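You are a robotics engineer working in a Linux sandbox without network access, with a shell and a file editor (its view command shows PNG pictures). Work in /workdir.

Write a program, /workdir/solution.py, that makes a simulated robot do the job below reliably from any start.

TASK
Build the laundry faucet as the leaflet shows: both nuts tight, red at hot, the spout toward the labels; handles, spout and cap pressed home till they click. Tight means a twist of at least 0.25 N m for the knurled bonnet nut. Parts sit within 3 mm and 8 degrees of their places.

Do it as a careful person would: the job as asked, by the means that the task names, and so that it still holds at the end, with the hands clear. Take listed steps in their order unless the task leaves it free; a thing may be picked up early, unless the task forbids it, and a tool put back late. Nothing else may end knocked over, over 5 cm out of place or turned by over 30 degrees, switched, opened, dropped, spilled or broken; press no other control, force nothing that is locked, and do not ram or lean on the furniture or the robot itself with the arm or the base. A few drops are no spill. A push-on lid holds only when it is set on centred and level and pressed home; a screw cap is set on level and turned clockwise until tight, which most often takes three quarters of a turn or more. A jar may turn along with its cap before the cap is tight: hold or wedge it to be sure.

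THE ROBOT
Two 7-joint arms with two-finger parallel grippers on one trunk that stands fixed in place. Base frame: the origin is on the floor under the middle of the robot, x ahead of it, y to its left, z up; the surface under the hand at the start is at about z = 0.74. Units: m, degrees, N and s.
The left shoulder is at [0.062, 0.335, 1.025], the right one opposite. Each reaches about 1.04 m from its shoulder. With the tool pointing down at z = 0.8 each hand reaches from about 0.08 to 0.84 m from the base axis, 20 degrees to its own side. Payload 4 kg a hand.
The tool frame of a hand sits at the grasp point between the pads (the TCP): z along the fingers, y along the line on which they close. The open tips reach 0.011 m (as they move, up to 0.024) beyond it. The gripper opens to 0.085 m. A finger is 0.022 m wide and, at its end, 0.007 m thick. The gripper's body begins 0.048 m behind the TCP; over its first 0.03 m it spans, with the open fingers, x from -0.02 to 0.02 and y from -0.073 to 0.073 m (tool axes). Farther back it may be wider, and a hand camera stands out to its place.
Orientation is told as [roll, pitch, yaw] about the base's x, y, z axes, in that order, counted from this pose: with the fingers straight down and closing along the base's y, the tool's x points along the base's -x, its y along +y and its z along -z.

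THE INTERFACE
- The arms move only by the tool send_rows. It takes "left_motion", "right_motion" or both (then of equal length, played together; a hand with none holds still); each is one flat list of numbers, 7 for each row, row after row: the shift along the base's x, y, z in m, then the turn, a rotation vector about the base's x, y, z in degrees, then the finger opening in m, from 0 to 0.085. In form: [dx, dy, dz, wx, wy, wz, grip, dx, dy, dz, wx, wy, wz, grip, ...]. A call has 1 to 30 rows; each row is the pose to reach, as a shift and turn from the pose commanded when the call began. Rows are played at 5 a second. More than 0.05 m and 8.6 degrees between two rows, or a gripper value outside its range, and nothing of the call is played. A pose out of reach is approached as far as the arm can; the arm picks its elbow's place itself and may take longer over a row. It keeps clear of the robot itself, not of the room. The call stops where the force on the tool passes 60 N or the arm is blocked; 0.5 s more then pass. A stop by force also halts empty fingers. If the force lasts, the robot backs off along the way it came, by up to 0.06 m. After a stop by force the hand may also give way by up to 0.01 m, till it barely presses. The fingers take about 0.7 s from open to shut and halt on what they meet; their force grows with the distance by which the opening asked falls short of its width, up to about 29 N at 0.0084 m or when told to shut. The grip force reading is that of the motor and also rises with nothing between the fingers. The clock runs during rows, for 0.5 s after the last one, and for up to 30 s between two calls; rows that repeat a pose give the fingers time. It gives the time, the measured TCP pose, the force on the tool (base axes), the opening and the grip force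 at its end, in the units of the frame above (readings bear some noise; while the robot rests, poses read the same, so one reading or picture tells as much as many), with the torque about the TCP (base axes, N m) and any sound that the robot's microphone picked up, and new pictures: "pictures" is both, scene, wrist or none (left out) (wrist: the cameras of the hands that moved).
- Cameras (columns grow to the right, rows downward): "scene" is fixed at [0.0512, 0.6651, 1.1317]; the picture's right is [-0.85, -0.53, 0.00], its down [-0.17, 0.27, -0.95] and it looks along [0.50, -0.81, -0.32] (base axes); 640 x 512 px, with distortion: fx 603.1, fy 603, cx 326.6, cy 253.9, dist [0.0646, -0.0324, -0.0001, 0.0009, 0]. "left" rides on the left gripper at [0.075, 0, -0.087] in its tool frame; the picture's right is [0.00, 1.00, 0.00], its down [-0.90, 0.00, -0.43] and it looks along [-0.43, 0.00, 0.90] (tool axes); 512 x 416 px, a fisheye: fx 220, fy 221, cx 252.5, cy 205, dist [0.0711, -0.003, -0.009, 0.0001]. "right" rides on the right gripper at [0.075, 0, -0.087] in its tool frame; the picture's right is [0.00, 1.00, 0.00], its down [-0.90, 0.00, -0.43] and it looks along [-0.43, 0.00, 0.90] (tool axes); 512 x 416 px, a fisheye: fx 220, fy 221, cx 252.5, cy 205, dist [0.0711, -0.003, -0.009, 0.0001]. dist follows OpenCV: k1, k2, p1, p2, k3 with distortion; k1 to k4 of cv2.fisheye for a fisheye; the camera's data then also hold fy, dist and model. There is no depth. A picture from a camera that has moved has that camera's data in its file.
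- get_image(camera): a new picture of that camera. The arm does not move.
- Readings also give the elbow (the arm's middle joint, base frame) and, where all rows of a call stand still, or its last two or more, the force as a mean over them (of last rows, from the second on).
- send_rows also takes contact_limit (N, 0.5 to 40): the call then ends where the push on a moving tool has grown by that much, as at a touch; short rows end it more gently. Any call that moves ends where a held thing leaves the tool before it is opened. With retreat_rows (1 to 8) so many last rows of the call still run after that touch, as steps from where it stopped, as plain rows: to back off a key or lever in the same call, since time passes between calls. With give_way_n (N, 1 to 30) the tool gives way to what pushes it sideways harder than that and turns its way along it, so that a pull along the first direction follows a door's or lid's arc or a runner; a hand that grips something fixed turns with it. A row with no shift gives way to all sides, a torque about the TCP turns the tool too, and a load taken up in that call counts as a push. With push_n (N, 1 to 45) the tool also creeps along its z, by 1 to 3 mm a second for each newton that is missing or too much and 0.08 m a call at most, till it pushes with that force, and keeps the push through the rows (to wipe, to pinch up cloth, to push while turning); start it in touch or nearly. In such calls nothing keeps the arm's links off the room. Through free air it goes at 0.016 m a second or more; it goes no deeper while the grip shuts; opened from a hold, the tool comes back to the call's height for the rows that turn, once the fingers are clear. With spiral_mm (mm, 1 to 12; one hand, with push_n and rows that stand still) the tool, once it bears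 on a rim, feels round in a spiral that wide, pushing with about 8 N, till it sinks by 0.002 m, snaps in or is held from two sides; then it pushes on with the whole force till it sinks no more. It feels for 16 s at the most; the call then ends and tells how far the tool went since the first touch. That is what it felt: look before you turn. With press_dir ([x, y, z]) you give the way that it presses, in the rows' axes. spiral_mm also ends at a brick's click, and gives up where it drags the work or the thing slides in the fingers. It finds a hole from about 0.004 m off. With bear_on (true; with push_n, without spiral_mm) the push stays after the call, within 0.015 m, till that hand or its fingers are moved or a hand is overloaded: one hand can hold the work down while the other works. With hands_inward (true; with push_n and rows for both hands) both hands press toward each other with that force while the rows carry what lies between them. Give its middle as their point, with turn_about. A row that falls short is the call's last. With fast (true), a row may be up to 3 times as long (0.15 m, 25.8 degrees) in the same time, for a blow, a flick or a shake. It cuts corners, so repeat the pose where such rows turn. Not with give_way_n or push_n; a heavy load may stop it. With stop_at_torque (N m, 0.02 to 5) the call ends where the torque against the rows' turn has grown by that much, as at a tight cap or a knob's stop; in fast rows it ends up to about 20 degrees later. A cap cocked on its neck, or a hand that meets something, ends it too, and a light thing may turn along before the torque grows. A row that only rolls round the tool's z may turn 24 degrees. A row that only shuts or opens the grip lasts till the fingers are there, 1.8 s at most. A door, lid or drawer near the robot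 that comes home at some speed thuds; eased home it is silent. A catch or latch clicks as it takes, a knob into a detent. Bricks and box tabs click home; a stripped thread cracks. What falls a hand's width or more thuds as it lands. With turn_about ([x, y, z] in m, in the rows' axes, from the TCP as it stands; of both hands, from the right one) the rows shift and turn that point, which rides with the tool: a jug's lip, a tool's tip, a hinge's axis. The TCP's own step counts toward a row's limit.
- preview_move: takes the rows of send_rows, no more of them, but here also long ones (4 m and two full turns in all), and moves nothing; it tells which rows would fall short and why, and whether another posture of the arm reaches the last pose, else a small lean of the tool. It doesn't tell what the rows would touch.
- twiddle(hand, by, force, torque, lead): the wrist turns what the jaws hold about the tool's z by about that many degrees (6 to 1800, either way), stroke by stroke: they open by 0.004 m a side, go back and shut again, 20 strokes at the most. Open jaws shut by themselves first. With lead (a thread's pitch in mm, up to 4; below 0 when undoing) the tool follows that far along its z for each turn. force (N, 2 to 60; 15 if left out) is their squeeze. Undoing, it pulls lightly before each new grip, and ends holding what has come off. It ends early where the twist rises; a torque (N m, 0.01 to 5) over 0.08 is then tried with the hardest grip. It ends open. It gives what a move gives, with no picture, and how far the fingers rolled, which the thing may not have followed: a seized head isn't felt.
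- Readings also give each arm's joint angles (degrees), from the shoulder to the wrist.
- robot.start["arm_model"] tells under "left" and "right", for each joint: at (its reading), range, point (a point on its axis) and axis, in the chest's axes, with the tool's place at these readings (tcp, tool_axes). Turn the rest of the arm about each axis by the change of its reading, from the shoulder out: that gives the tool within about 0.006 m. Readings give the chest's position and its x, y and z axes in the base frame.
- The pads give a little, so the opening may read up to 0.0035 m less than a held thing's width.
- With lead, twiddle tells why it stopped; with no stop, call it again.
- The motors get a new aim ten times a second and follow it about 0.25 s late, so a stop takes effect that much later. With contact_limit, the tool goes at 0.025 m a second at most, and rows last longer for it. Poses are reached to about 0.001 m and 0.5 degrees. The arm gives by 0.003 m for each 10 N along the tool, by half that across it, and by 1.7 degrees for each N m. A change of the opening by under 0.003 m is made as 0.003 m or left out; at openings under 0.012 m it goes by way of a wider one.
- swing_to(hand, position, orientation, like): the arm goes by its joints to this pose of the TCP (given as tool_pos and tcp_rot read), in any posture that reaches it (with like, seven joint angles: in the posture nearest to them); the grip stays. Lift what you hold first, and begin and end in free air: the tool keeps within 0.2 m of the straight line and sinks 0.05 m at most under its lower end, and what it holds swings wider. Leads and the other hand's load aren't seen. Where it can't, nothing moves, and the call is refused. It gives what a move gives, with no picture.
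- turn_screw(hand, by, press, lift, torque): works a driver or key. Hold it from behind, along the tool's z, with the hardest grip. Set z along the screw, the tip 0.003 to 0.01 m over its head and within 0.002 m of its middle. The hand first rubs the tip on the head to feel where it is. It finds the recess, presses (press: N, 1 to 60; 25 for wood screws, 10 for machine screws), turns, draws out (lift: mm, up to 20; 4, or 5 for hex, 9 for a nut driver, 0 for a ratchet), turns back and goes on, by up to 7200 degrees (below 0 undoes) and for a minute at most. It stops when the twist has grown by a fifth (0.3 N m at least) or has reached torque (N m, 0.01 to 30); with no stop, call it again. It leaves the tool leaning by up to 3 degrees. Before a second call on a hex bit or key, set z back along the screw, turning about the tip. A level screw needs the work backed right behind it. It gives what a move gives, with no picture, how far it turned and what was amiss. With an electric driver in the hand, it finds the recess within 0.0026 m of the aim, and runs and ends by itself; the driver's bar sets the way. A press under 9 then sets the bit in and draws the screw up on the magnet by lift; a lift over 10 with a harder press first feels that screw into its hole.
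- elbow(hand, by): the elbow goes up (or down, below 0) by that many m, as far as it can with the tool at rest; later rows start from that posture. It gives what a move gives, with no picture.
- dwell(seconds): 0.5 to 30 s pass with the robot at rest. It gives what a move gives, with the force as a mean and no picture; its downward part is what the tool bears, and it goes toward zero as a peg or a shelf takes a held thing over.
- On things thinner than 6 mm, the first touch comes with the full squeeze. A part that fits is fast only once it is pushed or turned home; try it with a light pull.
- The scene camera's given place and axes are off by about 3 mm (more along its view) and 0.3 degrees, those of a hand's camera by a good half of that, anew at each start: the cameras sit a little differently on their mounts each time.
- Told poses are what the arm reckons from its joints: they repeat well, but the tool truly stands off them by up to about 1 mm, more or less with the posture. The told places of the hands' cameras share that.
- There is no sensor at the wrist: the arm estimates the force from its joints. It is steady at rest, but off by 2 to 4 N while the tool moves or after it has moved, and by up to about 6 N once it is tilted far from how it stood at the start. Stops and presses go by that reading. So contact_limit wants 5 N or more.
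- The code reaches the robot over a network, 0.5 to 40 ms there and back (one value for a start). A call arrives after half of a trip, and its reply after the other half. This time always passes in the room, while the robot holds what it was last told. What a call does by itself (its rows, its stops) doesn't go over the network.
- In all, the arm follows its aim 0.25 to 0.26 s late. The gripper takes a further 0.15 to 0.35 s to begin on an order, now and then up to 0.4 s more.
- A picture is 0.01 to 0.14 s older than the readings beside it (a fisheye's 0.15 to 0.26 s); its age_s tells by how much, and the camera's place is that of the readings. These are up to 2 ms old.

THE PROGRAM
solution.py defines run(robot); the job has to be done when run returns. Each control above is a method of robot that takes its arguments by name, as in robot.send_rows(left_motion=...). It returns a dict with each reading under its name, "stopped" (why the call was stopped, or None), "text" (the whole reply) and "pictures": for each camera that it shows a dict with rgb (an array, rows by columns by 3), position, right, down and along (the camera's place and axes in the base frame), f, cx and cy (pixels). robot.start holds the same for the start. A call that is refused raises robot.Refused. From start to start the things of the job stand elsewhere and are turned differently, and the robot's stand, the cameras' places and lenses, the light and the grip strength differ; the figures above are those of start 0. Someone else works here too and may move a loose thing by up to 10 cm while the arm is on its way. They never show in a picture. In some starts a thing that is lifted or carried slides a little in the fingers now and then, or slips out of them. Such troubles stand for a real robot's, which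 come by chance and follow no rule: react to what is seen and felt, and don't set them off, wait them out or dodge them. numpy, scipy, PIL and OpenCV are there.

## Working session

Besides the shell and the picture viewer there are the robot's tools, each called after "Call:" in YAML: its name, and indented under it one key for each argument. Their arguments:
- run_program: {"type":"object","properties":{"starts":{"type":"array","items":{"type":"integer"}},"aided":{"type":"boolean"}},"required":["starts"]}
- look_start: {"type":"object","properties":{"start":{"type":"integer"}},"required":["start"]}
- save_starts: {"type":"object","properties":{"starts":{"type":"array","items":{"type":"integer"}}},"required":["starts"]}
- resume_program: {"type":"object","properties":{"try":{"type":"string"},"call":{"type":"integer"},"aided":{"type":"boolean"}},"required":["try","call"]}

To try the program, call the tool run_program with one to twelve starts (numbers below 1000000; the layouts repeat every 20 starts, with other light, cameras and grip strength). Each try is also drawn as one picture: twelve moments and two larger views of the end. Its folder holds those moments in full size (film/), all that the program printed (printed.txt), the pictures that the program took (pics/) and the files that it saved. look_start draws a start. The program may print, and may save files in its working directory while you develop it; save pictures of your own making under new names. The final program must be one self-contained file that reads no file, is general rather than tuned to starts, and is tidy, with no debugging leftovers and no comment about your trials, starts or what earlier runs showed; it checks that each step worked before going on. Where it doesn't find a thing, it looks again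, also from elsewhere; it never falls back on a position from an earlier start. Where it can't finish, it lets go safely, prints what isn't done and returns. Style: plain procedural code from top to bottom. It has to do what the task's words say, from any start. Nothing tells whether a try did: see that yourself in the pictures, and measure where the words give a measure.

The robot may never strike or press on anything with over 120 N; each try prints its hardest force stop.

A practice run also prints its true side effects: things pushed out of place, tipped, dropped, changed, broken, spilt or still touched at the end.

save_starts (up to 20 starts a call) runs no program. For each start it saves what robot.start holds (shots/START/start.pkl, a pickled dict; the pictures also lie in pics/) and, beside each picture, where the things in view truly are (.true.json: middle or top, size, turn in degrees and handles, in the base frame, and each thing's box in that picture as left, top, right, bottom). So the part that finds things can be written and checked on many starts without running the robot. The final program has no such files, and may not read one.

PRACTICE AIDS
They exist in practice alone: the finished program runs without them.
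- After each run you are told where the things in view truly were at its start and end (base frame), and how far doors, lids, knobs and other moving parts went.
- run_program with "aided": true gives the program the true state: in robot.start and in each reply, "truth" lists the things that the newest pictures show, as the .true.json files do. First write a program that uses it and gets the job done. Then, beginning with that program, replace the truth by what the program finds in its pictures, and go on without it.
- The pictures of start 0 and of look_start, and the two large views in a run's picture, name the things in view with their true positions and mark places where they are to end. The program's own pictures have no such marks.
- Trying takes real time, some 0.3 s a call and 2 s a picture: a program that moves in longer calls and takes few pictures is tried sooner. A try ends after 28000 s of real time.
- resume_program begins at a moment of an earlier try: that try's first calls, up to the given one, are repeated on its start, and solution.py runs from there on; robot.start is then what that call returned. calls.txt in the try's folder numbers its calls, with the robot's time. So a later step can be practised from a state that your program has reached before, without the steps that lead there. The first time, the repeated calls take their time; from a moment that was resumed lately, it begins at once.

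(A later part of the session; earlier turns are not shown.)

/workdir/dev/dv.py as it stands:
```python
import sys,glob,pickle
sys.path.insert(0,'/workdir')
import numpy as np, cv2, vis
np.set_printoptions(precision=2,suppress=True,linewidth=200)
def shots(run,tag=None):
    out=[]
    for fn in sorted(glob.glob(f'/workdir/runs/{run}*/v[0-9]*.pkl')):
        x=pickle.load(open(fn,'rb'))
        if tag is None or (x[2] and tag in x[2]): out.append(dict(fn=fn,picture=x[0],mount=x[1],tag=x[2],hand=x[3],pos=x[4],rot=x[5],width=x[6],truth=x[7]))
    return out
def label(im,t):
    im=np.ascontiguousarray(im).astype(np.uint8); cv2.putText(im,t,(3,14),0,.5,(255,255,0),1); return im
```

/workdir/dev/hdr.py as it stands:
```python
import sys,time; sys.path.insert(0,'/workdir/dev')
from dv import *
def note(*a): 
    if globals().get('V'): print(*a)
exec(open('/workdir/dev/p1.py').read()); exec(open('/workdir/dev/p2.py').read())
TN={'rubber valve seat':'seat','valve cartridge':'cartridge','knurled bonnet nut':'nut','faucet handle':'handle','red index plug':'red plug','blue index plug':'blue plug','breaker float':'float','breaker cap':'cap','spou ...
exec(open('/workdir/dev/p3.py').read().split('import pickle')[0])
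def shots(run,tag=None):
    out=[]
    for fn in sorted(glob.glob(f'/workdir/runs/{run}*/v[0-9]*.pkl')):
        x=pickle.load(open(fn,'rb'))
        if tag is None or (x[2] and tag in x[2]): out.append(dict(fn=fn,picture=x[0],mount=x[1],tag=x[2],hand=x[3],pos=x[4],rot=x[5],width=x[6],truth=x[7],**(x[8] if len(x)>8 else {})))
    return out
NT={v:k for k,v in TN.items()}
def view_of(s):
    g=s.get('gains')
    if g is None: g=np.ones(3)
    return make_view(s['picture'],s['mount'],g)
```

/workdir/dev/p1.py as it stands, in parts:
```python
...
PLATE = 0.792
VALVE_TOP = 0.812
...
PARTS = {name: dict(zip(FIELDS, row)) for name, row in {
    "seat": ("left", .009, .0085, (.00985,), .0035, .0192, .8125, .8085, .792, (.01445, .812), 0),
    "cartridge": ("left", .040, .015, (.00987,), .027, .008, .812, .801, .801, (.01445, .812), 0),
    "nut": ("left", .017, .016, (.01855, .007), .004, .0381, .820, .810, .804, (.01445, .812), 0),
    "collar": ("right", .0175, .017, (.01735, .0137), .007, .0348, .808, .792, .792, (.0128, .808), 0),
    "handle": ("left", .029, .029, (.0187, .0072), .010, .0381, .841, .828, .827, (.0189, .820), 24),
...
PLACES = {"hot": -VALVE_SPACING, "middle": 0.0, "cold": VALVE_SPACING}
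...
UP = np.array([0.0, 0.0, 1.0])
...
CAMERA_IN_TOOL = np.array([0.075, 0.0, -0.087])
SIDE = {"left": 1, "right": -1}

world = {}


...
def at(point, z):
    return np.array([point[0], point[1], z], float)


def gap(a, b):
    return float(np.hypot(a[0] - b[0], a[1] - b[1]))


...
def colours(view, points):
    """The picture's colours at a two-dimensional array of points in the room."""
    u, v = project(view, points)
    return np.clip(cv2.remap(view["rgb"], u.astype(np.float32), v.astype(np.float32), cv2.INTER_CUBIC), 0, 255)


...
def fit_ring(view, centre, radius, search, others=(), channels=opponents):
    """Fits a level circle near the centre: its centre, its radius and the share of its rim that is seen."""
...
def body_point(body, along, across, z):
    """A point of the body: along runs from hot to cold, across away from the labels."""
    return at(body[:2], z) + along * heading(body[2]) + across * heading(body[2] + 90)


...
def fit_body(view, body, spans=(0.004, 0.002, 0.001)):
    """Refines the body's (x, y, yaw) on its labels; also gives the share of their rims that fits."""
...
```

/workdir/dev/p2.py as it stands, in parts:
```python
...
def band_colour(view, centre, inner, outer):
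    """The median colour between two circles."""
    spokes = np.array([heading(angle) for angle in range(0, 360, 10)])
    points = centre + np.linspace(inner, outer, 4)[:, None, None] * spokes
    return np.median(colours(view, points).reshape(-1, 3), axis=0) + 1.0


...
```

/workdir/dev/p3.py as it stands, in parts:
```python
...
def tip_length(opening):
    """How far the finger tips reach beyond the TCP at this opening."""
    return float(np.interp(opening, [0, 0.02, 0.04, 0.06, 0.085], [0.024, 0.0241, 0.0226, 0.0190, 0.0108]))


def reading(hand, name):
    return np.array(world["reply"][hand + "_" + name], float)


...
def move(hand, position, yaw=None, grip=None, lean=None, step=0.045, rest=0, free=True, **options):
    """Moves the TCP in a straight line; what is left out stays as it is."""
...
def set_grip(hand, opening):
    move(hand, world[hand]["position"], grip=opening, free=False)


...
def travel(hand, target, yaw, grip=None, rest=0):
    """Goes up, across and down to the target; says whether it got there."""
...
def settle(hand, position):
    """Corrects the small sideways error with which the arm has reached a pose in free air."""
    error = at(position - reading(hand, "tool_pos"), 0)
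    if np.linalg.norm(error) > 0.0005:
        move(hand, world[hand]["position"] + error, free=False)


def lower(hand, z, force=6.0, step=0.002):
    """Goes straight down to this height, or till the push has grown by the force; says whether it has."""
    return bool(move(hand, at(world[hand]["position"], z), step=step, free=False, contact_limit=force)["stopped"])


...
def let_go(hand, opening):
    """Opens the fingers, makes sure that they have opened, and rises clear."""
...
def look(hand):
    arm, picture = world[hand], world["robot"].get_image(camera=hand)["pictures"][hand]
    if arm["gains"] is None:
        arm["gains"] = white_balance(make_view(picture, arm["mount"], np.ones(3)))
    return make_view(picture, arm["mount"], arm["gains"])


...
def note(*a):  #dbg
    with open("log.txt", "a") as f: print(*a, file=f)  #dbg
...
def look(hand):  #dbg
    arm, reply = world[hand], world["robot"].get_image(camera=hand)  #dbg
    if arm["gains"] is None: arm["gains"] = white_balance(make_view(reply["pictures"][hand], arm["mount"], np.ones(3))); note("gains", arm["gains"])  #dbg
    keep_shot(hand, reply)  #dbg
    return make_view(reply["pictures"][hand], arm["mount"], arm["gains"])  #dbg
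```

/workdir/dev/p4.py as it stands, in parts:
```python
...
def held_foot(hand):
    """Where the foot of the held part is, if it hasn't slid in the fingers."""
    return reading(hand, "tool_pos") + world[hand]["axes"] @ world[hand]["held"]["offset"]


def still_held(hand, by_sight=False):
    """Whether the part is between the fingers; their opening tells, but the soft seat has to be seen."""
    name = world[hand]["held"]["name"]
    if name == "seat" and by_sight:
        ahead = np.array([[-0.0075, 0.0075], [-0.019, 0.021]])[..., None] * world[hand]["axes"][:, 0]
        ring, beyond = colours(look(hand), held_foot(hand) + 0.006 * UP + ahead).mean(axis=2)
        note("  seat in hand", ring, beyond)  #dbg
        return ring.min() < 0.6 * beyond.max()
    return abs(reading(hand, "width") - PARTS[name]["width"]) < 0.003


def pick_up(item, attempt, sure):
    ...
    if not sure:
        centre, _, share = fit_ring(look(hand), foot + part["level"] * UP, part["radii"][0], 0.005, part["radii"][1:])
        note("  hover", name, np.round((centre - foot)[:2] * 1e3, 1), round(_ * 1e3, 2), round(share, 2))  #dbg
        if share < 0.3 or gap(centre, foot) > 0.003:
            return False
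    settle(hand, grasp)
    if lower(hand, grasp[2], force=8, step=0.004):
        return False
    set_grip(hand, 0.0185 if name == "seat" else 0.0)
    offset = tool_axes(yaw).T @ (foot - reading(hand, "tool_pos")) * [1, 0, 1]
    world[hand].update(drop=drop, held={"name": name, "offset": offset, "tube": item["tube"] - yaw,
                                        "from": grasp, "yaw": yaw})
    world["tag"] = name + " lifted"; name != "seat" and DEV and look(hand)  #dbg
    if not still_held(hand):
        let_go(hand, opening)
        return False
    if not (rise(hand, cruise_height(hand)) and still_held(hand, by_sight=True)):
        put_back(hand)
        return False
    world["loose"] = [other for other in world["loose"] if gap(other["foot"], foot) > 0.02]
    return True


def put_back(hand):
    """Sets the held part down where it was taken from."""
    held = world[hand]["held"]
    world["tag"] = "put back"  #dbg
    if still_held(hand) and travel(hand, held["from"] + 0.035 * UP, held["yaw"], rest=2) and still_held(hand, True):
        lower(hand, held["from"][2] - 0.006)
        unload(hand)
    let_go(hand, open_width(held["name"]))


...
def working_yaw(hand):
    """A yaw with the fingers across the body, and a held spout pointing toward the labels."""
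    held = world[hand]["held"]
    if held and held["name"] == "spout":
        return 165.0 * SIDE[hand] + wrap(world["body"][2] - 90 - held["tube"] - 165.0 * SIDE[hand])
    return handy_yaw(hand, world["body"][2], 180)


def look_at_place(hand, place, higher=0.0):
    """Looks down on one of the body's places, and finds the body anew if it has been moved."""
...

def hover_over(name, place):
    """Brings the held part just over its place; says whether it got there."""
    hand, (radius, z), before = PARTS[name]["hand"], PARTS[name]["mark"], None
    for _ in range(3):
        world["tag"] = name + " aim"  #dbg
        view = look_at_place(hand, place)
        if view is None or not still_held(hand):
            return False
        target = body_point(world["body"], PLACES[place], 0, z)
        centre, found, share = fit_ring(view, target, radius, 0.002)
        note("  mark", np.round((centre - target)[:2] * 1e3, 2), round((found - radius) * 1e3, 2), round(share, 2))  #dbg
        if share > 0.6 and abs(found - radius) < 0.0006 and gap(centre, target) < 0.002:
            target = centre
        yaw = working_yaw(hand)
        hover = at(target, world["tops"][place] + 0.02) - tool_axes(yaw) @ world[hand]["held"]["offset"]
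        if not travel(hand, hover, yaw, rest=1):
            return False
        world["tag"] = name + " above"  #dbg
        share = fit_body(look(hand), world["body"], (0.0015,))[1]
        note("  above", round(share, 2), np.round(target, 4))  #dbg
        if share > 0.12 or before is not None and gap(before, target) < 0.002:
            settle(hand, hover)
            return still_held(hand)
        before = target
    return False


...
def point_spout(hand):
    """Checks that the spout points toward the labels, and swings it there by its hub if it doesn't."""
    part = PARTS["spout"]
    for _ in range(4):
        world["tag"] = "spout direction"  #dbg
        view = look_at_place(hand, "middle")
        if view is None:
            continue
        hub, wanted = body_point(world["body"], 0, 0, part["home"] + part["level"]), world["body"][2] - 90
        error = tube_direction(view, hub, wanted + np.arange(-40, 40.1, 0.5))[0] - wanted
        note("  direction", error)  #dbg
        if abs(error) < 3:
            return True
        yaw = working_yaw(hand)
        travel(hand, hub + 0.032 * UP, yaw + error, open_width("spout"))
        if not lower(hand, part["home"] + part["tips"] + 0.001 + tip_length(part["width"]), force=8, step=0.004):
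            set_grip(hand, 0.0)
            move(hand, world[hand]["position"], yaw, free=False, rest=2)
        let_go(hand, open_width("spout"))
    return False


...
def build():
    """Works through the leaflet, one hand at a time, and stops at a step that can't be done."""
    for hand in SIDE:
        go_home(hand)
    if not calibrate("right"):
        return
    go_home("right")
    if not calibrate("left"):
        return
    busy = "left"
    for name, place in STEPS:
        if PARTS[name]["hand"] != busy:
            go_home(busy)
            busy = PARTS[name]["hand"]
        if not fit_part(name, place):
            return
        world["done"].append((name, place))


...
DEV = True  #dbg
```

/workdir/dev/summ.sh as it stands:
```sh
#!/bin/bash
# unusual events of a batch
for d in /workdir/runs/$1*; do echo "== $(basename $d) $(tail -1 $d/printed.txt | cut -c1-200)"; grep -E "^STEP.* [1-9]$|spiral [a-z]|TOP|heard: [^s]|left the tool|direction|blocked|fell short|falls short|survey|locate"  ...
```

View /workdir/runs/011_start8/pics/000_scene.png

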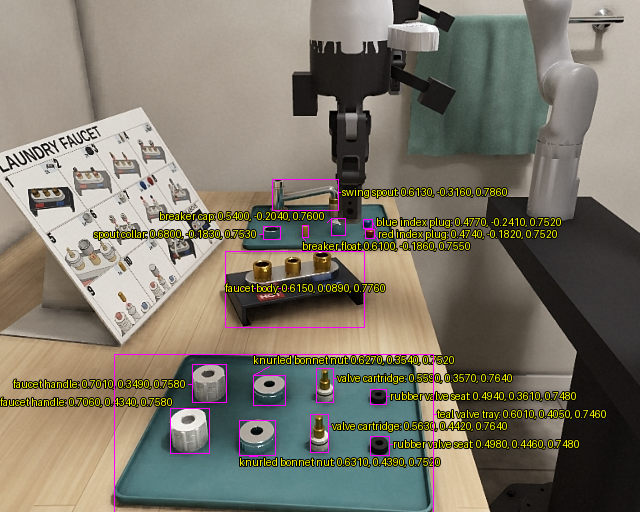

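```bash
cd /workdir && cp -r dev dev_bak1 && python3 - <<'E'
import re
def sub(fn,a,b,n=1):
    s=open(fn).read(); assert s.count(a)>=1,(fn,a); assert n==0 or s.count(a)==n,(fn,a,s.count(a)); open(fn,'w').write(s.replace(a,b))
sub('dev/p1.py','''SIDE = {"left": 1, "right": -1}
''','''SIDE = {"left": 1, "right": -1}
SHOULDER = np.array([0.06, 0.33, 0.0])
EASY_REACH = 0.675
''')
sub('dev/p1.py','(.00985,), .0035, .0192,','(.00985,), .0035, .0180,')
sub('dev/p4.py','''def still_held(hand, by_sight=False):
    """Whether the part is between the fingers; their opening tells, but the soft seat has to be seen."""
    name = world[hand]["held"]["name"]
    if name == "seat" and by_sight:
        ahead = np.array([[-0.0075, 0.0075], [-0.019, 0.021]])[..., None] * world[hand]["axes"][:, 0]
        ring, beyond = colours(look(hand), held_foot(hand) + 0.006 * UP + ahead).mean(axis=2)
        note("  seat in hand", ring, beyond)  #dbg
        return ring.min() < 0.6 * beyond.max()
    return abs(reading(hand, "width") - PARTS[name]["width"]) < 0.003
''','''def still_held(hand):
    """Whether the opening of the fingers is that of the part that they took."""
    return abs(reading(hand, "width") - PARTS[world[hand]["held"]["name"]]["width"]) < 0.003
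''')
sub('dev/p4.py','set_grip(hand, 0.0185 if name == "seat" else 0.0)','set_grip(hand, 0.0)')
sub('dev/p4.py','name != "seat" and DEV and look(hand)','DEV and look(hand)')
sub('dev/p4.py','still_held(hand, by_sight=True)','still_held(hand)')
sub('dev/p4.py','still_held(hand, True)','still_held(hand)')
sub('dev/p4.py','''            settle(hand, hover)
            return still_held(hand)
''','''            settle(hand, hover)
            return still_held(hand) and gap(reading(hand, "tool_pos"), hover) < 0.002
''')
sub('dev/p4.py','''def hover_over(name, place):''','''def draw_body_near(hand):
    """Slides the body a little, by its middle boss, toward an arm that would have to stretch for a valve."""
    way = max((SHOULDER * [1, side, 1] - body_point(world["body"], along, 0, 0)
               for side in SIDE.values() for along in PLACES.values()), key=np.linalg.norm)
    length = min(np.linalg.norm(way) - EASY_REACH, 0.045)
    if length < 0.04: return  #dbg
    if length < 0.005 or look_at_place(hand, "middle") is None:
        return
    boss = body_point(world["body"], 0, 0, PLATE + 0.004 + tip_length(0.026))
    if travel(hand, boss + 0.025 * UP, working_yaw(hand), 0.046) and not lower(hand, boss[2], force=8, step=0.004):
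        set_grip(hand, 0.0)
        move(hand, boss + length * way / np.linalg.norm(way), step=0.004, rest=2, free=False)
        world["body"][:2] += (reading(hand, "tool_pos") - boss)[:2]
    let_go(hand, 0.046)
    look_at_place(hand, "middle")


def hover_over(name, place):''')
sub('dev/p4.py','''    busy = "left"
''','''    draw_body_near("left")
    busy = "left"
''')
E
cat dev/p1.py dev/p2.py dev/p3.py dev/p4.py > solution.py && python3 -c "import ast;ast.parse(open('solution.py').read())"
```

```text
(no output)
```

Call:
run_program:
  starts: [68,76,75,77]
  aided: true

```text
start 68: the program ran to its end; ended at 779 s after 392 calls; force stops 0; side effects: none; picture: runs/012_start68/film.png
truly, at the start (base frame, m): faucet body middle [0.615, 0.089, 0.776], turned -158.0 degrees; rubber valve seat middle [0.498, 0.446, 0.748], turned -93.0 degrees; valve cartridge middle [0.563, 0.442, 0.764], turned -93.0 degrees; red index plug middle [0.474, -0.182, 0.752], turned -88.0 degrees; rubber valve seat middle [0.494, 0.361, 0.748], turned -93.0 degrees; valve cartridge middle [0.559, 0.357, 0.764], turned -93.0 degrees; blue index plug middle [0.477, -0.241, 0.752], turned -88.0 degrees; spout collar middle [0.68, -0.183, 0.753], turned -88.0 degrees; breaker float middle [0.61, -0.186, 0.755], turned -88.0 degrees; knurled bonnet nut middle [0.631, 0.439, 0.752], turned -93.0 degrees; faucet handle middle [0.706, 0.434, 0.758], turned -93.0 degrees; knurled bonnet nut middle [0.627, 0.354, 0.752], turned -93.0 degrees; faucet handle middle [0.701, 0.349, 0.758], turned -93.0 degrees; swing spout middle [0.613, -0.316, 0.786], turned -88.0 degrees; breaker cap middle [0.54, -0.204, 0.76], turned -88.0 degrees; teal spout tray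 middle [0.582, -0.247, 0.757], turned -88.0 degrees
truly, at the end (base frame, m): faucet body middle [0.59, 0.072, 0.776], turned -158.0 degrees; red index plug middle [0.637, 0.091, 0.857], turned -130.0 degrees; blue index plug middle [0.542, 0.054, 0.857], turned -147.0 degrees; spout collar middle [0.59, 0.072, 0.801], turned -156.0 degrees; breaker float middle [0.59, 0.073, 0.874], turned -146.0 degrees; knurled bonnet nut middle [0.543, 0.054, 0.812], turned -11.0 degrees; faucet handle middle [0.542, 0.054, 0.842], turned 18.0 degrees; knurled bonnet nut middle [0.637, 0.091, 0.812], turned -2.0 degrees; faucet handle middle [0.637, 0.091, 0.842], turned 18.0 degrees; swing spout middle [0.568, 0.13, 0.834], turned -159.0 degrees; breaker cap middle [0.59, 0.072, 0.878], turned -156.0 degrees; hand towel middle [0.177, -0.582, 0.996], its own corners [[0.358, -0.572, 0.824], [0.008, -0.577, 0.824], [0.0, -0.603, 0.852], [0.343, -0.597, 0.852]], 7% lying open; teal spout tray middle [0.581, -0.247, 0.757], turned -88.0 degrees; teal valve tray middle [0.601, 0.405, 0.746], turned -93.0 degrees
The faucet is built.

start 76: the program ran to its end; ended at 715 s after 367 calls; force stops 0; side effects: none; picture: runs/012_start76/film.png
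truly, at the start (base frame, m): faucet body middle [0.623, -0.052, 0.776], turned -97.0 degrees; rubber valve seat middle [0.465, 0.315, 0.748], turned -95.0 degrees; valve cartridge middle [0.53, 0.309, 0.764], turned -95.0 degrees; red index plug middle [0.438, -0.293, 0.752], turned -87.0 degrees; rubber valve seat middle [0.457, 0.231, 0.748], turned -95.0 degrees; valve cartridge middle [0.522, 0.225, 0.764], turned -95.0 degrees; blue index plug middle [0.441, -0.353, 0.752], turned -87.0 degrees; spout collar middle [0.643, -0.293, 0.753], turned -87.0 degrees; breaker float middle [0.573, -0.296, 0.755], turned -87.0 degrees; knurled bonnet nut middle [0.598, 0.303, 0.752], turned -95.0 degrees; faucet handle middle [0.672, 0.296, 0.758], turned -95.0 degrees; knurled bonnet nut middle [0.59, 0.218, 0.752], turned -95.0 degrees; faucet handle middle [0.665, 0.211, 0.758], turned -95.0 degrees; swing spout middle [0.578, -0.426, 0.786], turned -87.0 degrees; breaker cap middle [0.504, -0.315, 0.76], turned -87.0 degrees; teal spout tray middle [0.546, -0.358, 0.757], turned -87.0 degrees
truly, at the end (base frame, m): faucet body middle [0.623, -0.052, 0.776], turned -97.0 degrees; red index plug middle [0.629, -0.002, 0.857], turned -94.0 degrees; blue index plug middle [0.617, -0.102, 0.857], turned -93.0 degrees; spout collar middle [0.623, -0.052, 0.801], turned -94.0 degrees; breaker float middle [0.623, -0.052, 0.874], turned -94.0 degrees; knurled bonnet nut middle [0.63, -0.001, 0.812], turned -134.0 degrees; faucet handle middle [0.63, -0.002, 0.842], turned -102.0 degrees; knurled bonnet nut middle [0.617, -0.102, 0.812], turned -138.0 degrees; faucet handle middle [0.618, -0.102, 0.842], turned -103.0 degrees; swing spout middle [0.562, -0.044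, 0.834], turned -98.0 degrees; breaker cap middle [0.623, -0.052, 0.878], turned -94.0 degrees; teal spout tray middle [0.546, -0.357, 0.757], turned -87.0 degrees; teal valve tray middle [0.567, 0.271, 0.746], turned -95.0 degrees
The faucet is built.

start 75: the program ran to its end; ended at 713 s after 351 calls; force stops 0; side effects: none; picture: runs/012_start75/film.png
truly, at the start (base frame, m): faucet body middle [0.492, -0.082, 0.776], turned -16.0 degrees; rubber valve seat middle [0.441, 0.184, 0.748], turned -84.0 degrees; valve cartridge middle [0.505, 0.191, 0.764], turned -84.0 degrees; red index plug middle [0.463, -0.283, 0.752], turned -94.0 degrees; rubber valve seat middle [0.45, 0.099, 0.748], turned -84.0 degrees; valve cartridge middle [0.514, 0.106, 0.764], turned -84.0 degrees; blue index plug middle [0.459, -0.343, 0.752], turned -94.0 degrees; spout collar middle [0.667, -0.307, 0.753], turned -94.0 degrees; breaker float middle [0.597, -0.302, 0.755], turned -94.0 degrees; knurled bonnet nut middle [0.573, 0.198, 0.752], turned -84.0 degrees; faucet handle middle [0.647, 0.206, 0.758], turned -84.0 degrees; knurled bonnet nut middle [0.582, 0.113, 0.752], turned -84.0 degrees; faucet handle middle [0.656, 0.121, 0.758], turned -84.0 degrees; swing spout middle [0.586, -0.432, 0.786], turned -94.0 degrees; breaker cap middle [0.526, -0.312, 0.76], turned -94.0 degrees; teal spout tray middle [0.563, -0.36, 0.757], turned -94.0 degrees
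truly, at the end (base frame, m): faucet body middle [0.492, -0.083, 0.776], turned -16.0 degrees; red index plug middle [0.443, -0.069, 0.857], turned 159.0 degrees; blue index plug middle [0.541, -0.097, 0.857], turned 159.0 degrees; spout collar middle [0.492, -0.083, 0.801], turned 160.0 degrees; breaker float middle [0.492, -0.082, 0.874], turned 160.0 degrees; knurled bonnet nut middle [0.541, -0.097, 0.812], turned -44.0 degrees; faucet handle middle [0.443, -0.069, 0.842], turned -10.0 degrees; knurled bonnet nut middle [0.444, -0.068, 0.812], turned -31.0 degrees; faucet handle middle [0.541, -0.097, 0.842], turned -10.0 degrees; swing spout middle [0.475, -0.142, 0.834], turned -16.0 degrees; breaker cap middle [0.492, -0.083, 0.878], turned 159.0 degrees; teal spout tray middle [0.562, -0.36, 0.757], turned -94.0 degrees; teal valve tray middle [0.549, 0.16, 0.746], turned -84.0 degrees; blue tape gun middle [0.561, 0.594, 0.769], turned 10.0 degrees
The faucet is built.

start 77: the program ran to its end; ended at 717 s after 360 calls; force stops 0; side effects: none; picture: runs/012_start77/film.png
truly, at the start (base frame, m): faucet body middle [0.434, -0.066, 0.776], turned -21.0 degrees; rubber valve seat middle [0.377, 0.266, 0.748], turned -86.0 degrees; valve cartridge middle [0.442, 0.27, 0.764], turned -86.0 degrees; red index plug middle [0.38, -0.301, 0.752], turned -77.0 degrees; rubber valve seat middle [0.383, 0.181, 0.748], turned -86.0 degrees; valve cartridge middle [0.448, 0.186, 0.764], turned -86.0 degrees; blue index plug middle [0.393, -0.36, 0.752], turned -77.0 degrees; spout collar middle [0.582, -0.265, 0.753], turned -77.0 degrees; breaker float middle [0.513, -0.281, 0.755], turned -77.0 degrees; knurled bonnet nut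 middle [0.51, 0.276, 0.752], turned -86.0 degrees; faucet handle middle [0.584, 0.281, 0.758], turned -86.0 degrees; knurled bonnet nut middle [0.516, 0.191, 0.752], turned -86.0 degrees; faucet handle middle [0.591, 0.196, 0.758], turned -86.0 degrees; swing spout middle [0.54, -0.408, 0.786], turned -77.0 degrees; breaker cap middle [0.449, -0.311, 0.76], turned -77.0 degrees; teal spout tray middle [0.497, -0.346, 0.757], turned -77.0 degrees
truly, at the end (base frame, m): faucet body middle [0.434, -0.066, 0.776], turned -21.0 degrees; red index plug middle [0.386, -0.048, 0.857], turned 172.0 degrees; blue index plug middle [0.481, -0.084, 0.857], turned 172.0 degrees; spout collar middle [0.434, -0.065, 0.801], turned 173.0 degrees; breaker float middle [0.434, -0.065, 0.874], turned 172.0 degrees; knurled bonnet nut middle [0.482, -0.083, 0.812], turned -40.0 degrees; faucet handle middle [0.481, -0.084, 0.842], turned -15.0 degrees; knurled bonnet nut middle [0.387, -0.048, 0.812], turned -33.0 degrees; faucet handle middle [0.386, -0.048, 0.842], turned -16.0 degrees; swing spout middle [0.412, -0.123, 0.834], turned -21.0 degrees; breaker cap middle [0.434, -0.066, 0.878], turned 172.0 degrees; teal spout tray middle [0.497, -0.346, 0.757], turned -77.0 degrees; teal valve tray middle [0.484, 0.239, 0.746], turned -86.0 degrees
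The faucet is built.
```

```bash
cd /workdir; dev/summ.sh 012; awk '/^STEP/{exit} {print}' runs/012_start68/log.txt | tail -22 | cut -c1-260; grep -h "FOOT seat\|seat dark\|FOOT after spiral seat" runs/012_*/log.txt | tr '\n' ' '
```

```text
== 012_start68 The faucet is built.
 locate| seat survey| collar survey|STEP red plug hot 1| red plug survey| FOOT after spiral red plug 0.8497| direction -0.5| FOOT after spiral float 0.8622|
== 012_start75 The faucet is built.
 locate| seat survey| collar survey| direction -0.5|
== 012_start76 The faucet is built.
 locate| seat survey|STEP nut cold 1| nut survey| collar survey| FOOT after spiral blue plug 0.8489| direction -0.5|
== 012_start77 The faucet is built.
 locate| seat survey| FOOT after spiral seat 0.8094| collar survey| direction -1.0|
   shot 6 calibrate
   t36.8 l [671.1 144.7 850.4] e [-0.6  0.1  0.4] [0.4, 0.1, 30.2] F [0.6, 0.5, 0.1] w 0.0851 0.1  
   shot 7 calibrate
   t40.2 l [569.3 172.4 850.6] e [0.1 0.4 0.6] [0.0, 0.0, 119.8] F [1.2, 1.4, 0.8] w 0.0851 0.1  
   shot 8 calibrate
   t43.6 l [541.7  69.3 850. ] e [-0.1 -0.3  0. ] [0.2, -0.1, -150.2] F [2.1, -0.2, 0.1] w 0.0851 0.1  
   shot 9 calibrate
mount [-0.27 -0.41 -2.47] [-0.06  0.07  0.02] [   0.6145    0.0878 -158.3041] [-0.16  0.05] [151, 152, 152, 152] 0.168
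   t44.5 l [541.9  69.4 875.8] e [ 0.1 -0.1 -0.2] [0.0, -0.1, -150.1] F [1.1, 1.7, 1.6] w 0.0851 0.1  
   t45.8 l [544.6  60.  875.7] e [-0.2 -0.1 -0.3] [-0.1, 0.0, -158.2] F [0.1, 0.8, 0.9] w 0.0851 0.2  
   shot 10 calibrate
  body [   0.6146    0.0882 -158.1464] 0.91
   t47.3 l [614.3  88.7 875.4] e [-0.3  0.5 -0.6] [-0.1, 0.0, -158.2] F [0.2, 0.8, -0.4] w 0.0464 0.0  
   t48.2 l [614.2  88.3 844.8] e [-0.4  0.1  0.1] [-0.1, 0.0, -158.2] F [0.6, 1.4, 0.8] w 0.0464 0.1  
   t50.1 l [614.5  88.4 819.5] e [-0.   0.2 -0.1] [-0.1, 0.0, -158.2] F [0.6, 0.8, 1.1] w 0.0464 0.1 {'contact_limit': 8} 
   t52.0 l [614.5  88.4 819.4] e [-0.   0.2 -0.2] [-0.1, 0.0, -158.2] F [0.5, 0.2, 1.4] w 0.0259 44.2  
   t55.3 l [586.3  70.8 820.2] e [8.1 9.  0.6] [-0.2, 1.0, -157.7] F [10.6, 10.0, 0.6] w 0.0259 44.1  
   t56.9 l [586.2  70.8 820.2] e [8.  9.  0.6] [-0.2, 1.1, -157.7] F [0.2, 1.0, 0.5] w 0.0454 0.1  
   t57.8 l [578.3  61.8 876.1] e [0.1 0.  0.1] [-0.1, 0.1, -158.2] F [0.0, -0.9, -0.3] w 0.0454 0.1  
   t59.1 l [516.9  42.7 875.9] e [ 0.2 -0.2 -0.1] [-0.1, 0.1, -158.2] F [2.1, 0.8, -0.3] w 0.0454 0.2  
   shot 11 calibrate
  body [   0.5897    0.0725 -158.2771] 0.96
  FOOT seat 0.8088 True   seat dark 0.23   FOOT seat 0.8088 True   seat dark 0.2   FOOT seat 0.8088 True   seat dark 0.1   FOOT seat 0.8087 True   seat dark 0.1   FOOT seat 0.8088 True   seat dark 0.2   FOOT seat 0.8084 True   seat dark 0.22   FOOT seat 0.811 True   FOOT after spiral seat 0.8094   seat dark 0.07   FOOT seat 0.8095 True   seat dark 0.16 
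```

```bash
cd /workdir && awk '/^STEP red plug hot 0/{p=1} /^STEP blue/{exit} p{print}' runs/012_start68/log.txt | cut -c1-230 | head -70; echo; awk '/^STEP nut cold 0/{p=1} /^STEP nut cold 1/{exit} p{print}' runs/012_start76/log.txt | cut -c1-230 | head -40
```

```text
STEP red plug hot 0
   t585.0 r [ 474.2 -257.1  902. ] e [ 0.7 -0.4  0. ] [-0.1, 0.0, -90.1] F [-1.7, 0.1, -1.2] w 0.0387 0.0  
   t587.1 r [ 473.5 -255.9  860.1] e [0.  0.8 0.1] [-0.1, 0.0, -90.1] F [-0.1, 0.2, 1.6] w 0.0387 0.0  
   shot 68 red plug close
  parts [('red plug', [0.473, -0.181, 0.744], 1.18), ('blue plug', [0.475, -0.24, 0.744], 1.13), ('float', [0.607, -0.185, 0.744], 1.12), ('cap', [0.537, -0.304, 0.744], 0.63), ('cap', [0.539, -0.203, 0.744], 1.04)]
  measure red plug [ 0.4729 -0.1815  0.759 ] d [-0.6  0.2] dr 0.03 share 0.92 True
   t588.2 r [ 472.5 -256.1  902.8] e [-1.   0.2  0.8] [0.0, 0.0, -90.1] F [-0.3, 0.0, -0.8] w 0.0387 0.1  
   t589.2 r [ 472.6 -181.6  901.2] e [-0.3 -0.1 -0.8] [-0.1, -0.1, -89.7] F [0.2, -0.9, 1.9] w 0.0387 0.1  
   t590.9 r [ 472.5 -181.2  790.1] e [-0.4  0.3 -0.6] [-0.1, 0.1, -89.7] F [0.5, -0.6, 1.6] w 0.0387 0.1  
   shot 69 red plug hover
  hover red plug [0.5 1. ] 9.37 0.91
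   t591.7 r [ 473.9 -181.9  790.3] e [ 0.6 -0.1 -0.3] [0.0, 0.1, -89.7] F [0.7, 0.3, 0.7] w 0.0387 0.0  
   t593.0 r [ 473.4 -181.7  777.4] e [ 0.1  0.1 -0.2] [-0.1, 0.1, -89.7] F [0.4, -0.9, 2.0] w 0.0387 0.0 {'contact_limit': 8} 
   t594.3 r [ 473.4 -181.7  777.4] e [ 0.1  0.1 -0.2] [-0.1, 0.1, -89.7] F [0.4, -0.9, 2.1] w 0.0189 43.5  
   shot 70 red plug lifted
   t596.0 r [ 473.2 -181.4  912.4] e [-0.1  0.4  0.8] [-0.1, 0.1, -89.7] F [-0.8, 0.3, -0.2] w 0.0189 43.6  
   t598.7 r [567.2  63.4 912. ] e [-0.2  0.5  0.4] [0.2, -0.1, -158.0] F [-2.3, -0.9, -0.1] w 0.0189 43.9  
   shot 71 red plug aim
  body [   0.5889    0.0724 -158.5956] 0.9
  mark [-0.19 -0.06] 0.05 1.0
   t601.7 r [633.8  89.2 910.7] e [-2.  -1.6 -0.9] [0.1, 0.4, -158.8] F [-0.7, -0.2, -0.4] w 0.0189 43.9  
   t603.1 r [634.1  89.3 909.2] e [-1.7 -1.5 -0.2] [0.1, 0.4, -158.8] F [-0.2, 0.4, -0.4] w 0.0189 44.1  
   shot 72 red plug above
  above 0.45 [0.636  0.0909 0.856 ]
   t603.8 r [634.1  89.2 909. ] e [-3.3 -2.9 -0.4] [0.1, 0.4, -158.8] F [-0.2, 0.4, -0.4] w 0.0189 43.7  
   t604.5 r [634.3  89.1 911.1] e [-3.1 -3.  -0.5] [0.1, 0.5, -158.8] F [-0.4, 0.7, -1.3] w 0.0189 44.0  
   t607.7 r [ 472.9 -181.3  911.4] e [-0.   0.2 -0.2] [-0.3, -0.2, -89.6] F [0.6, 1.5, 0.5] w 0.0189 43.8  
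   t609.4 r [ 472.9 -181.2  812.6] e [-0.   0.3  0. ] [0.1, 0.0, -90.1] F [-1.0, -0.8, 1.6] w 0.0189 44.3  
   t614.1 r [ 473.  -181.   777.6] e [0.1 0.4 6. ] [0.1, 0.0, -90.1] F [0.9, 0.4, 2.9] w 0.0189 44.1 {'contact_limit': 6.0} stopped in row 21 (right hand): the force on the tool changed by as much as was asked; the commanded pose 
   t615.2 r [ 473.  -181.   777.6] e [0.1 0.4 0. ] [0.1, 0.0, -90.1] F [0.9, 0.5, 2.4] w 0.0384 0.1  
   t616.9 r [ 472.9 -181.1  902.2] e [-0.   0.3  0.2] [0.2, 0.0, -90.1] F [-0.7, 0.6, -1.1] w 0.0384 0.1  
STEP red plug hot 1
   t618.5 r [ 473.  -256.7  990. ] e [ 0.1 -0.2  0. ] [0.2, 0.0, -90.1] F [-0.4, 2.0, -0.5] w 0.0384 0.1  
   shot 73 red plug survey
  parts [('red plug', [0.472, -0.181, 0.744], 1.17), ('blue plug', [0.475, -0.241, 0.744], 1.08), ('spout', [0.672, -0.312, 0.744], 0.8), ('float', [0.608, -0.186, 0.744], 1.11), ('cap', [0.539, -0.204, 0.744], 1.05)]
   t620.0 r [ 471.7 -255.9  901.7] e [-0.1 -0.4 -0.3] [0.0, 0.0, -90.1] F [-0.4, 1.2, 1.1] w 0.0384 0.2  
   t621.3 r [ 471.3 -255.2  859.8] e [-0.5  0.3 -0.2] [0.1, 0.0, -90.1] F [-0.2, -0.7, 0.7] w 0.0384 0.0  
   shot 74 red plug close
  parts [('red plug', [0.472, -0.181, 0.744], 1.18), ('blue plug', [0.475, -0.241, 0.744], 1.13), ('float', [0.608, -0.186, 0.744], 1.13), ('cap', [0.54, -0.204, 0.744], 1.04)]
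  measure red plug [ 0.472  -0.1806  0.759 ] d [ 0.2 -0.1] dr 0.04 share 0.94 True
   t622.5 r [ 471.3 -255.8  901.8] e [-0.4 -0.3 -0.2] [0.2, 0.0, -90.1] F [0.8, -1.1, -1.1] w 0.0384 0.0  
   t623.5 r [ 471.9 -179.6  901. ] e [-0.1  1.  -1. ] [0.1, -0.1, -90.1] F [0.4, -0.6, 1.7] w 0.0384 0.0  
   t625.3 r [ 472.1 -180.5  790.4] e [ 0.1  0.1 -0.3] [0.1, 0.0, -90.1] F [-0.5, -0.2, 0.5] w 0.0384 0.2  
   t626.6 r [ 472.  -180.5  777.4] e [ 0.   0.1 -0.2] [0.1, 0.0, -90.1] F [1.0, 0.5, 2.1] w 0.0384 0.0 {'contact_limit': 8} 
   t627.9 r [ 472.  -180.6  777.5] e [ 0.   0.  -0.1] [0.1, 0.0, -90.1] F [1.1, 0.6, 2.3] w 0.0189 43.1  
   shot 75 red plug lifted
   t629.5 r [ 471.6 -180.2  911.7] e [-0.4  0.4  0.1] [0.1, 0.0, -90.1] F [-0.2, -0.6, -1.0] w 0.0189 43.6  
   t632.2 r [566.   63.4 911.2] e [-0.4 -0.2 -0.4] [0.1, 0.2, -158.6] F [-1.8, -3.0, 0.8] w 0.0189 44.0  
   shot 76 red plug aim
  body [   0.5891    0.0727 -158.5128] 0.87
  mark [-0.36 -0.22] 0.05 1.0
   t634.5 r [634.9  89.4 910.6] e [-1.1 -1.7 -1. ] [-0.3, 0.5, -158.8] F [-0.5, 0.9, 0.6] w 0.0189 43.6  
   t635.8 r [634.7  90.6 908.6] e [-1.3 -0.5 -0.9] [-0.3, 0.4, -158.3] F [-0.5, -0.1, 1.0] w 0.0189 44.4  
   shot 77 red plug above
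  above 0.48 [0.636  0.0911 0.856 ]
   t636.5 r [634.8  90.6 908.8] e [-2.4 -0.9 -0.6] [-0.3, 0.5, -158.3] F [-0.5, 0.0, 0.9] w 0.0189 43.8  
   t639.3 r [634.3  89.7 889.5] e [-2.9 -1.8 13.9] [-0.3, 0.4, -158.3] F [-0.4, -0.8, 1.6] w 0.0189 43.6 {'contact_limit': 6.0} stopped in row 11 (right hand): the force on the tool changed by as much as was asked; the commanded p
  FOOT red plug 0.856 True
   t646.3 r [637.1  90.5 883.2] e [-0.1 -1.  -6.3] [-0.1, 0.9, -158.7] F [-0.9, 1.2, -0.1] w 0.0189 43.8 {'push_n': 8, 'spiral_mm': 3} the right tool went since the first touch: [0.0029, 0.0008, -0.0061] stopped in row 4 (right ha
  FOOT after spiral red plug 0.8497
   t648.4 r [637.1  90.6 881.7] e [0.  0.1 9.5] [0.0, 0.0, -158.5] F [-0.9, 0.6, 1.5] w 0.0189 43.9 {'contact_limit': 12} stopped in row 6 (right hand): the force on the tool changed by as much as was asked; the commanded pose now
   t649.5 r [637.1  90.6 881.6] e [ 0.   0.1 -0.1] [0.0, 0.0, -158.5] F [-0.8, 0.4, 1.0] w 0.0384 0.1  
   t651.0 r [635.4  89.3 900.4] e [ -1.7  -1.2 -10.6] [0.0, 0.1, -158.5] F [1.5, 0.0, -1.5] w 0.0384 0.0  
   t652.0 r [634.2  88.3 909.9] e [-1.2 -1.  -1.1] [-0.1, 0.3, -158.6] F [-0.3, 0.5, -0.3] w 0.0384 0.1  
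   t653.9 r [567.9  65.  912.6] e [1.3 1.2 1.6] [0.0, -0.3, -158.6] F [-1.1, 1.6, -0.4] w 0.0384 0.1  
   shot 78 red plug check
  body [   0.5891    0.0722 -158.5725] 0.87
  check red plug [-0.3 -0.3] -0.03 1.0 True

STEP nut cold 0
   t298.4 l [678.5 369.9 886.4] e [ 0.3 -0.7 -0.6] [-0.1, 0.2, 89.6] F [1.1, 0.5, 0.6] w 0.0573 0.1  
   t299.8 l [678.  370.8 859.7] e [-0.2  0.2 -0.3] [0.0, 0.0, 90.2] F [0.9, 0.5, -0.3] w 0.0573 0.1  
   shot 41 nut close
  parts [('nut', [0.59, 0.219, 0.744], 1.01), ('handle', [0.672, 0.296, 0.744], 1.02)]
  measure nut [0.6722 0.2961 0.76  ] d [-6.   0.5] dr 1.73 share 0.69 False
   t300.6 l [678.2 370.5 886.7] e [ 0.  -0.1 -0.3] [0.0, 0.0, 90.2] F [-0.6, 1.5, -0.2] w 0.0573 0.1  
   t301.9 l [590.2 293.7 887. ] e [-0.2 -0.1 -0. ] [-0.1, 0.0, 90.2] F [0.4, 1.5, 0.4] w 0.0573 0.0  
   t303.3 l [590.  294.  859.9] e [-0.4  0.2 -0.1] [0.0, 0.0, 90.2] F [-1.3, 1.5, 0.5] w 0.0573 0.0  
   shot 42 nut close
  parts [('nut', [0.59, 0.218, 0.744], 0.98), ('nut', [0.669, 0.211, 0.744], 0.73), ('nut', [0.677, 0.301, 0.744], 0.83), ('handle', [0.59, 0.218, 0.744], 0.86), ('handle', [0.663, 0.211, 0.744], 0.98)]
  measure nut [0.5901 0.2178 0.76  ] d [-0.3 -1. ] dr 0.16 share 0.77 True
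   t304.1 l [590.4 294.2 888. ] e [0.  0.4 1. ] [-0.1, 0.0, 90.2] F [0.8, 0.3, -0.2] w 0.0573 0.1  
   t305.1 l [590.1 218.6 886.9] e [ 0.   0.8 -0.1] [-0.1, -0.2, 90.2] F [0.2, 1.4, 1.4] w 0.0573 0.1  
   t306.6 l [589.6 217.8 788.2] e [-0.5  0.  -0.3] [0.0, -0.1, 90.1] F [0.9, 1.6, -0.1] w 0.0573 0.0  
   shot 43 nut hover
  hover nut [ 3.2 -4.3] 18.84 0.0
```

```bash
cd /workdir && cat > /tmp/seatd.py <<'E'
exec(open('/workdir/dev/hdr.py').read())
for run in ('009','010','012'):
    S=shots(run,'seat')
    prev=None
    for s in S:
        if s['tag'] not in('seat aim','seat check'): continue
        v=view_of(s); body=fit_body(v,s['body'])[0]
        place='hot' if ('seat','hot') not in s['done'] else 'cold'
        w=body_point(body,PLACES[place],0,.8005)
        if gap(w,v['origin'])>.02: continue
        c,r,sh=fit_ring(v,w,.00985,.002)
        brass=band_colour(v,at(w,VALVE_TOP),.0118,.0132)
        d=band_colour(v,w,.0055,.008); core=band_colour(v,w,.0005,.003)
        line=f"d {d.mean():.0f} r/b {d[0]/d[2]:.2f} core {core.mean():.0f} ratio {d.mean()/brass.mean():.2f} sh {sh:.2f}"
        if s['tag']=='seat aim': prev=(d.mean()/brass.mean(),line)
        else: print(s['fn'].split('/')[-2],place,'|',prev[1],'|',line,'| rel %.2f'%(d.mean()/brass.mean()/prev[0]))
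E
python3 /tmp/seatd.py
```

```text
009_start41 hot | d 26 r/b 0.97 core 40 ratio 0.54 sh 0.62 | d 4 r/b 0.79 core 7 ratio 0.07 sh 0.96 | rel 0.14
009_start41 cold | d 27 r/b 0.98 core 41 ratio 0.54 sh 0.81 | d 5 r/b 0.82 core 15 ratio 0.09 sh 0.98 | rel 0.17
009_start42 hot | d 45 r/b 1.07 core 69 ratio 0.41 sh 0.58 | d 18 r/b 0.88 core 26 ratio 0.19 sh 0.72 | rel 0.47
009_start42 cold | d 40 r/b 1.02 core 63 ratio 0.43 sh 0.49 | d 19 r/b 0.90 core 27 ratio 0.20 sh 0.81 | rel 0.46
009_start47 hot | d 45 r/b 1.10 core 67 ratio 0.38 sh 0.87 | d 23 r/b 1.03 core 27 ratio 0.20 sh 0.81 | rel 0.53
009_start47 cold | d 39 r/b 1.09 core 61 ratio 0.36 sh 0.58 | d 22 r/b 1.03 core 30 ratio 0.19 sh 0.76 | rel 0.55
009_start52 hot | d 39 r/b 0.92 core 60 ratio 0.49 sh 0.52 | d 12 r/b 0.73 core 22 ratio 0.14 sh 0.91 | rel 0.29
009_start52 cold | d 48 r/b 0.88 core 73 ratio 0.45 sh 0.52 | d 18 r/b 0.76 core 36 ratio 0.16 sh 0.81 | rel 0.34
010_start60 hot | d 36 r/b 1.07 core 58 ratio 0.46 sh 0.58 | d 5 r/b 0.90 core 7 ratio 0.07 sh 0.89 | rel 0.15
010_start60 cold | d 33 r/b 1.06 core 52 ratio 0.42 sh 0.66 | d 8 r/b 0.98 core 12 ratio 0.12 sh 0.93 | rel 0.29
010_start63 hot | d 44 r/b 1.02 core 66 ratio 0.42 sh 0.51 | d 27 r/b 0.94 core 35 ratio 0.23 sh 0.66 | rel 0.54
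010_start63 cold | d 53 r/b 1.01 core 78 ratio 0.44 sh 0.62 | d 26 r/b 0.92 core 39 ratio 0.21 sh 0.70 | rel 0.48
010_start64 hot | d 38 r/b 1.17 core 56 ratio 0.54 sh 0.59 | d 3 r/b 0.88 core 13 ratio 0.05 sh 0.97 | rel 0.09
010_start64 cold | d 38 r/b 1.13 core 56 ratio 0.59 sh 0.63 | d 7 r/b 0.95 core 17 ratio 0.11 sh 1.00 | rel 0.19
010_start65 hot | d 38 r/b 1.03 core 56 ratio 0.39 sh 0.60 | d 20 r/b 0.94 core 31 ratio 0.20 sh 0.69 | rel 0.51
010_start65 cold | d 35 r/b 1.03 core 52 ratio 0.39 sh 0.44 | d 17 r/b 0.93 core 25 ratio 0.19 sh 0.77 | rel 0.49
010_start66 hot | d 31 r/b 1.21 core 45 ratio 0.53 sh 0.78 | d 4 r/b 1.04 core 10 ratio 0.06 sh 0.99 | rel 0.11
010_start66 cold | d 32 r/b 1.17 core 51 ratio 0.49 sh 0.64 | d 17 r/b 1.11 core 3 ratio 0.26 sh 0.48 | rel 0.53
010_start68 hot | d 49 r/b 1.04 core 75 ratio 0.38 sh 0.84 | d 29 r/b 0.91 core 38 ratio 0.23 sh 0.57 | rel 0.61
010_start68 cold | d 56 r/b 1.00 core 81 ratio 0.40 sh 0.71 | d 29 r/b 0.92 core 45 ratio 0.20 sh 0.78 | rel 0.51
010_start69 hot | d 43 r/b 1.07 core 65 ratio 0.52 sh 0.54 | d 11 r/b 0.96 core 25 ratio 0.13 sh 0.79 | rel 0.25
010_start69 cold | d 36 r/b 1.13 core 53 ratio 0.59 sh 0.57 | d 6 r/b 0.89 core 13 ratio 0.11 sh 0.92 | rel 0.18
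010_start70 hot | d 42 r/b 0.97 core 62 ratio 0.52 sh 0.73 | d 14 r/b 0.95 core 5 ratio 0.17 sh 0.87 | rel 0.32
010_start70 cold | d 37 r/b 0.96 core 56 ratio 0.44 sh 0.73 | d 15 r/b 0.88 core 28 ratio 0.17 sh 0.76 | rel 0.38
010_start71 hot | d 47 r/b 1.22 core 72 ratio 0.60 sh 0.68 | d 4 r/b 1.26 core 15 ratio 0.05 sh 0.90 | rel 0.09
010_start71 cold | d 43 r/b 1.22 core 64 ratio 0.60 sh 0.88 | d 7 r/b 1.12 core 18 ratio 0.10 sh 0.93 | rel 0.16
010_start73 hot | d 56 r/b 1.03 core 79 ratio 0.43 sh 0.60 | d 28 r/b 0.94 core 44 ratio 0.21 sh 0.81 | rel 0.49
010_start73 cold | d 57 r/b 1.02 core 80 ratio 0.44 sh 0.54 | d 30 r/b 0.96 core 47 ratio 0.22 sh 0.78 | rel 0.50
010_start74 hot | d 43 r/b 0.96 core 62 ratio 0.45 sh 0.64 | d 18 r/b 0.90 core 17 ratio 0.19 sh 0.69 | rel 0.43
010_start74 cold | d 48 r/b 0.94 core 69 ratio 0.47 sh 0.59 | d 19 r/b 0.85 core 34 ratio 0.18 sh 0.70 | rel 0.37
010_start75 hot | d 46 r/b 1.08 core 71 ratio 0.60 sh 0.67 | d 24 r/b 1.03 core 5 ratio 0.41 sh 0.58 | rel 0.68
010_start75 hot | d 46 r/b 1.08 core 71 ratio 0.60 sh 0.67 | d 23 r/b 1.02 core 10 ratio 0.38 sh 0.19 | rel 0.63
010_start75 hot | d 28 r/b 1.03 core 8 ratio 0.40 sh 0.52 | d 22 r/b 1.05 core 5 ratio 0.35 sh 0.46 | rel 0.89
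010_start75 hot | d 28 r/b 1.03 core 8 ratio 0.40 sh 0.52 | d 27 r/b 1.03 core 8 ratio 0.38 sh 0.10 | rel 0.96
012_start68 hot | d 48 r/b 1.04 core 72 ratio 0.37 sh 0.62 | d 31 r/b 0.93 core 42 ratio 0.23 sh 0.52 | rel 0.62
012_start68 cold | d 59 r/b 0.97 core 87 ratio 0.40 sh 0.62 | d 27 r/b 0.94 core 44 ratio 0.20 sh 0.64 | rel 0.49
012_start75 hot | d 45 r/b 1.08 core 73 ratio 0.58 sh 0.58 | d 9 r/b 1.00 core 20 ratio 0.10 sh 0.93 | rel 0.17
012_start75 cold | d 47 r/b 1.09 core 72 ratio 0.60 sh 0.76 | d 7 r/b 0.98 core 19 ratio 0.10 sh 0.96 | rel 0.17
012_start76 hot | d 40 r/b 1.02 core 60 ratio 0.39 sh 0.64 | d 22 r/b 0.93 core 30 ratio 0.21 sh 0.62 | rel 0.53
012_start76 cold | d 40 r/b 1.05 core 62 ratio 0.38 sh 0.71 | d 23 r/b 0.94 core 26 ratio 0.22 sh 0.66 | rel 0.59
012_start77 hot | d 42 r/b 1.16 core 66 ratio 0.61 sh 0.69 | d 4 r/b 1.03 core 16 ratio 0.07 sh 0.90 | rel 0.11
012_start77 cold | d 43 r/b 1.13 core 63 ratio 0.63 sh 0.71 | d 11 r/b 0.95 core 21 ratio 0.16 sh 0.93 | rel 0.26
```

```bash
cd /workdir && cat > /tmp/seatd.py <<'E'
exec(open('/workdir/dev/hdr.py').read())
np.set_printoptions(precision=2,suppress=True,linewidth=200)
E,H=[],[]
for run in ('009','010','012'):
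    for s in shots(run,'seat'):
        if s['tag'] not in('seat aim','seat check'): continue
        v=view_of(s); body=fit_body(v,s['body'])[0]
        place='hot' if ('seat','hot') not in s['done'] else 'cold'
        w=body_point(body,PLACES[place],0,.8005)
        if gap(w,v['origin'])>.02: continue
        brass=band_colour(v,at(w,VALVE_TOP),.0118,.0132).mean()
        r=[band_colour(v,w,a,b).mean()/brass for a,b in ((.0005,.003),(.001,.005),(.001,.007),(.0055,.008))]
        if '010_start75' in s['fn']: print(s['tag'],np.array(r)); continue
        (E if s['tag']=='seat aim' else H).append(r)
print('empty',np.min(E,0),np.max(E,0)); print('home',np.min(H,0),np.max(H,0))
E
python3 /tmp/seatd.py; grep -h -B3 "twiddle" runs/012_start76/log.txt | cut -c1-420 | head -12
```

```text
seat aim [0.93 0.89 0.83 0.6 ]
seat check [0.08 0.1  0.23 0.41]
seat check [0.17 0.18 0.21 0.38]
seat aim [0.11 0.12 0.24 0.4 ]
seat check [0.08 0.09 0.18 0.35]
seat check [0.11 0.13 0.25 0.38]
empty [0.55 0.53 0.49 0.36] [0.95 0.92 0.88 0.63]
home [0.04 0.06 0.09 0.05] [0.34 0.32 0.26 0.26]
   t158.5 l [629.9  -2.  858.7] e [ 0.1 -0.3 29. ] [0.1, 0.1, 82.8] F [0.1, 1.4, 0.1] w 0.0375 37.8 {'contact_limit': 6.0} 
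   t161.5 l [629.8  -2.  836.9] e [-0.  -0.3  7.2] [0.1, 0.1, 82.8] F [-0.6, 1.8, 1.6] w 0.0375 37.3 {'contact_limit': 6.0} stopped in row 12 (left hand): the force on the tool changed by as much as was asked; the commanded pose now lies on the row's line, as far along as the tool got
  FOOT nut 0.8103 True
   t225.8 l [629.9  -1.1 833.5] e [0. 0. 0.] [0.0, -0.7, -26.8] F [-0.8, 0.5, -1.1] w 0.0568 0.0 twiddle fingers rolled: 830.0 strokes: 6
   t293.1 l [629.8  -0.9 831.2] e [0. 0. 0.] [-0.4, -0.5, 111.6] F [0.7, 2.0, -0.3] w 0.0573 0.1 twiddle fingers rolled: 630.0 strokes: 6 stopped: the twist at the wrist rose to the torque asked for
--
   t328.0 l [ 617.8 -101.6  858. ] e [ 0.   0.3 28.3] [0.0, 0.0, 82.7] F [0.7, 1.6, 0.6] w 0.038 38.1 {'contact_limit': 6.0} 
   t331.0 l [ 617.5 -101.9  836.9] e [-0.3 -0.   7.2] [-0.1, -0.1, 82.7] F [0.2, 1.3, 2.3] w 0.0375 37.8 {'contact_limit': 6.0} stopped in row 12 (left hand): the force on the tool changed by as much as was asked; the commanded pose now lies on the row's line, as far along as the tool got
  FOOT nut 0.8102 True
   t393.7 l [ 617.4 -101.7  833.7] e [0. 0. 0.] [-0.2, -0.4, -17.4] F [1.0, 0.6, 1.0] w 0.0573 0.1 twiddle fingers rolled: 820.0 strokes: 6
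   t464.0 l [ 617.3 -102.3  831.1] e [0. 0. 0.] [-0.3, 0.0, 87.0] F [-0.4, 1.4, -0.2] w 0.0573 0.0 twiddle fingers rolled: 670.0 strokes: 6 stopped: the twist at the wrist rose to the torque asked for
```

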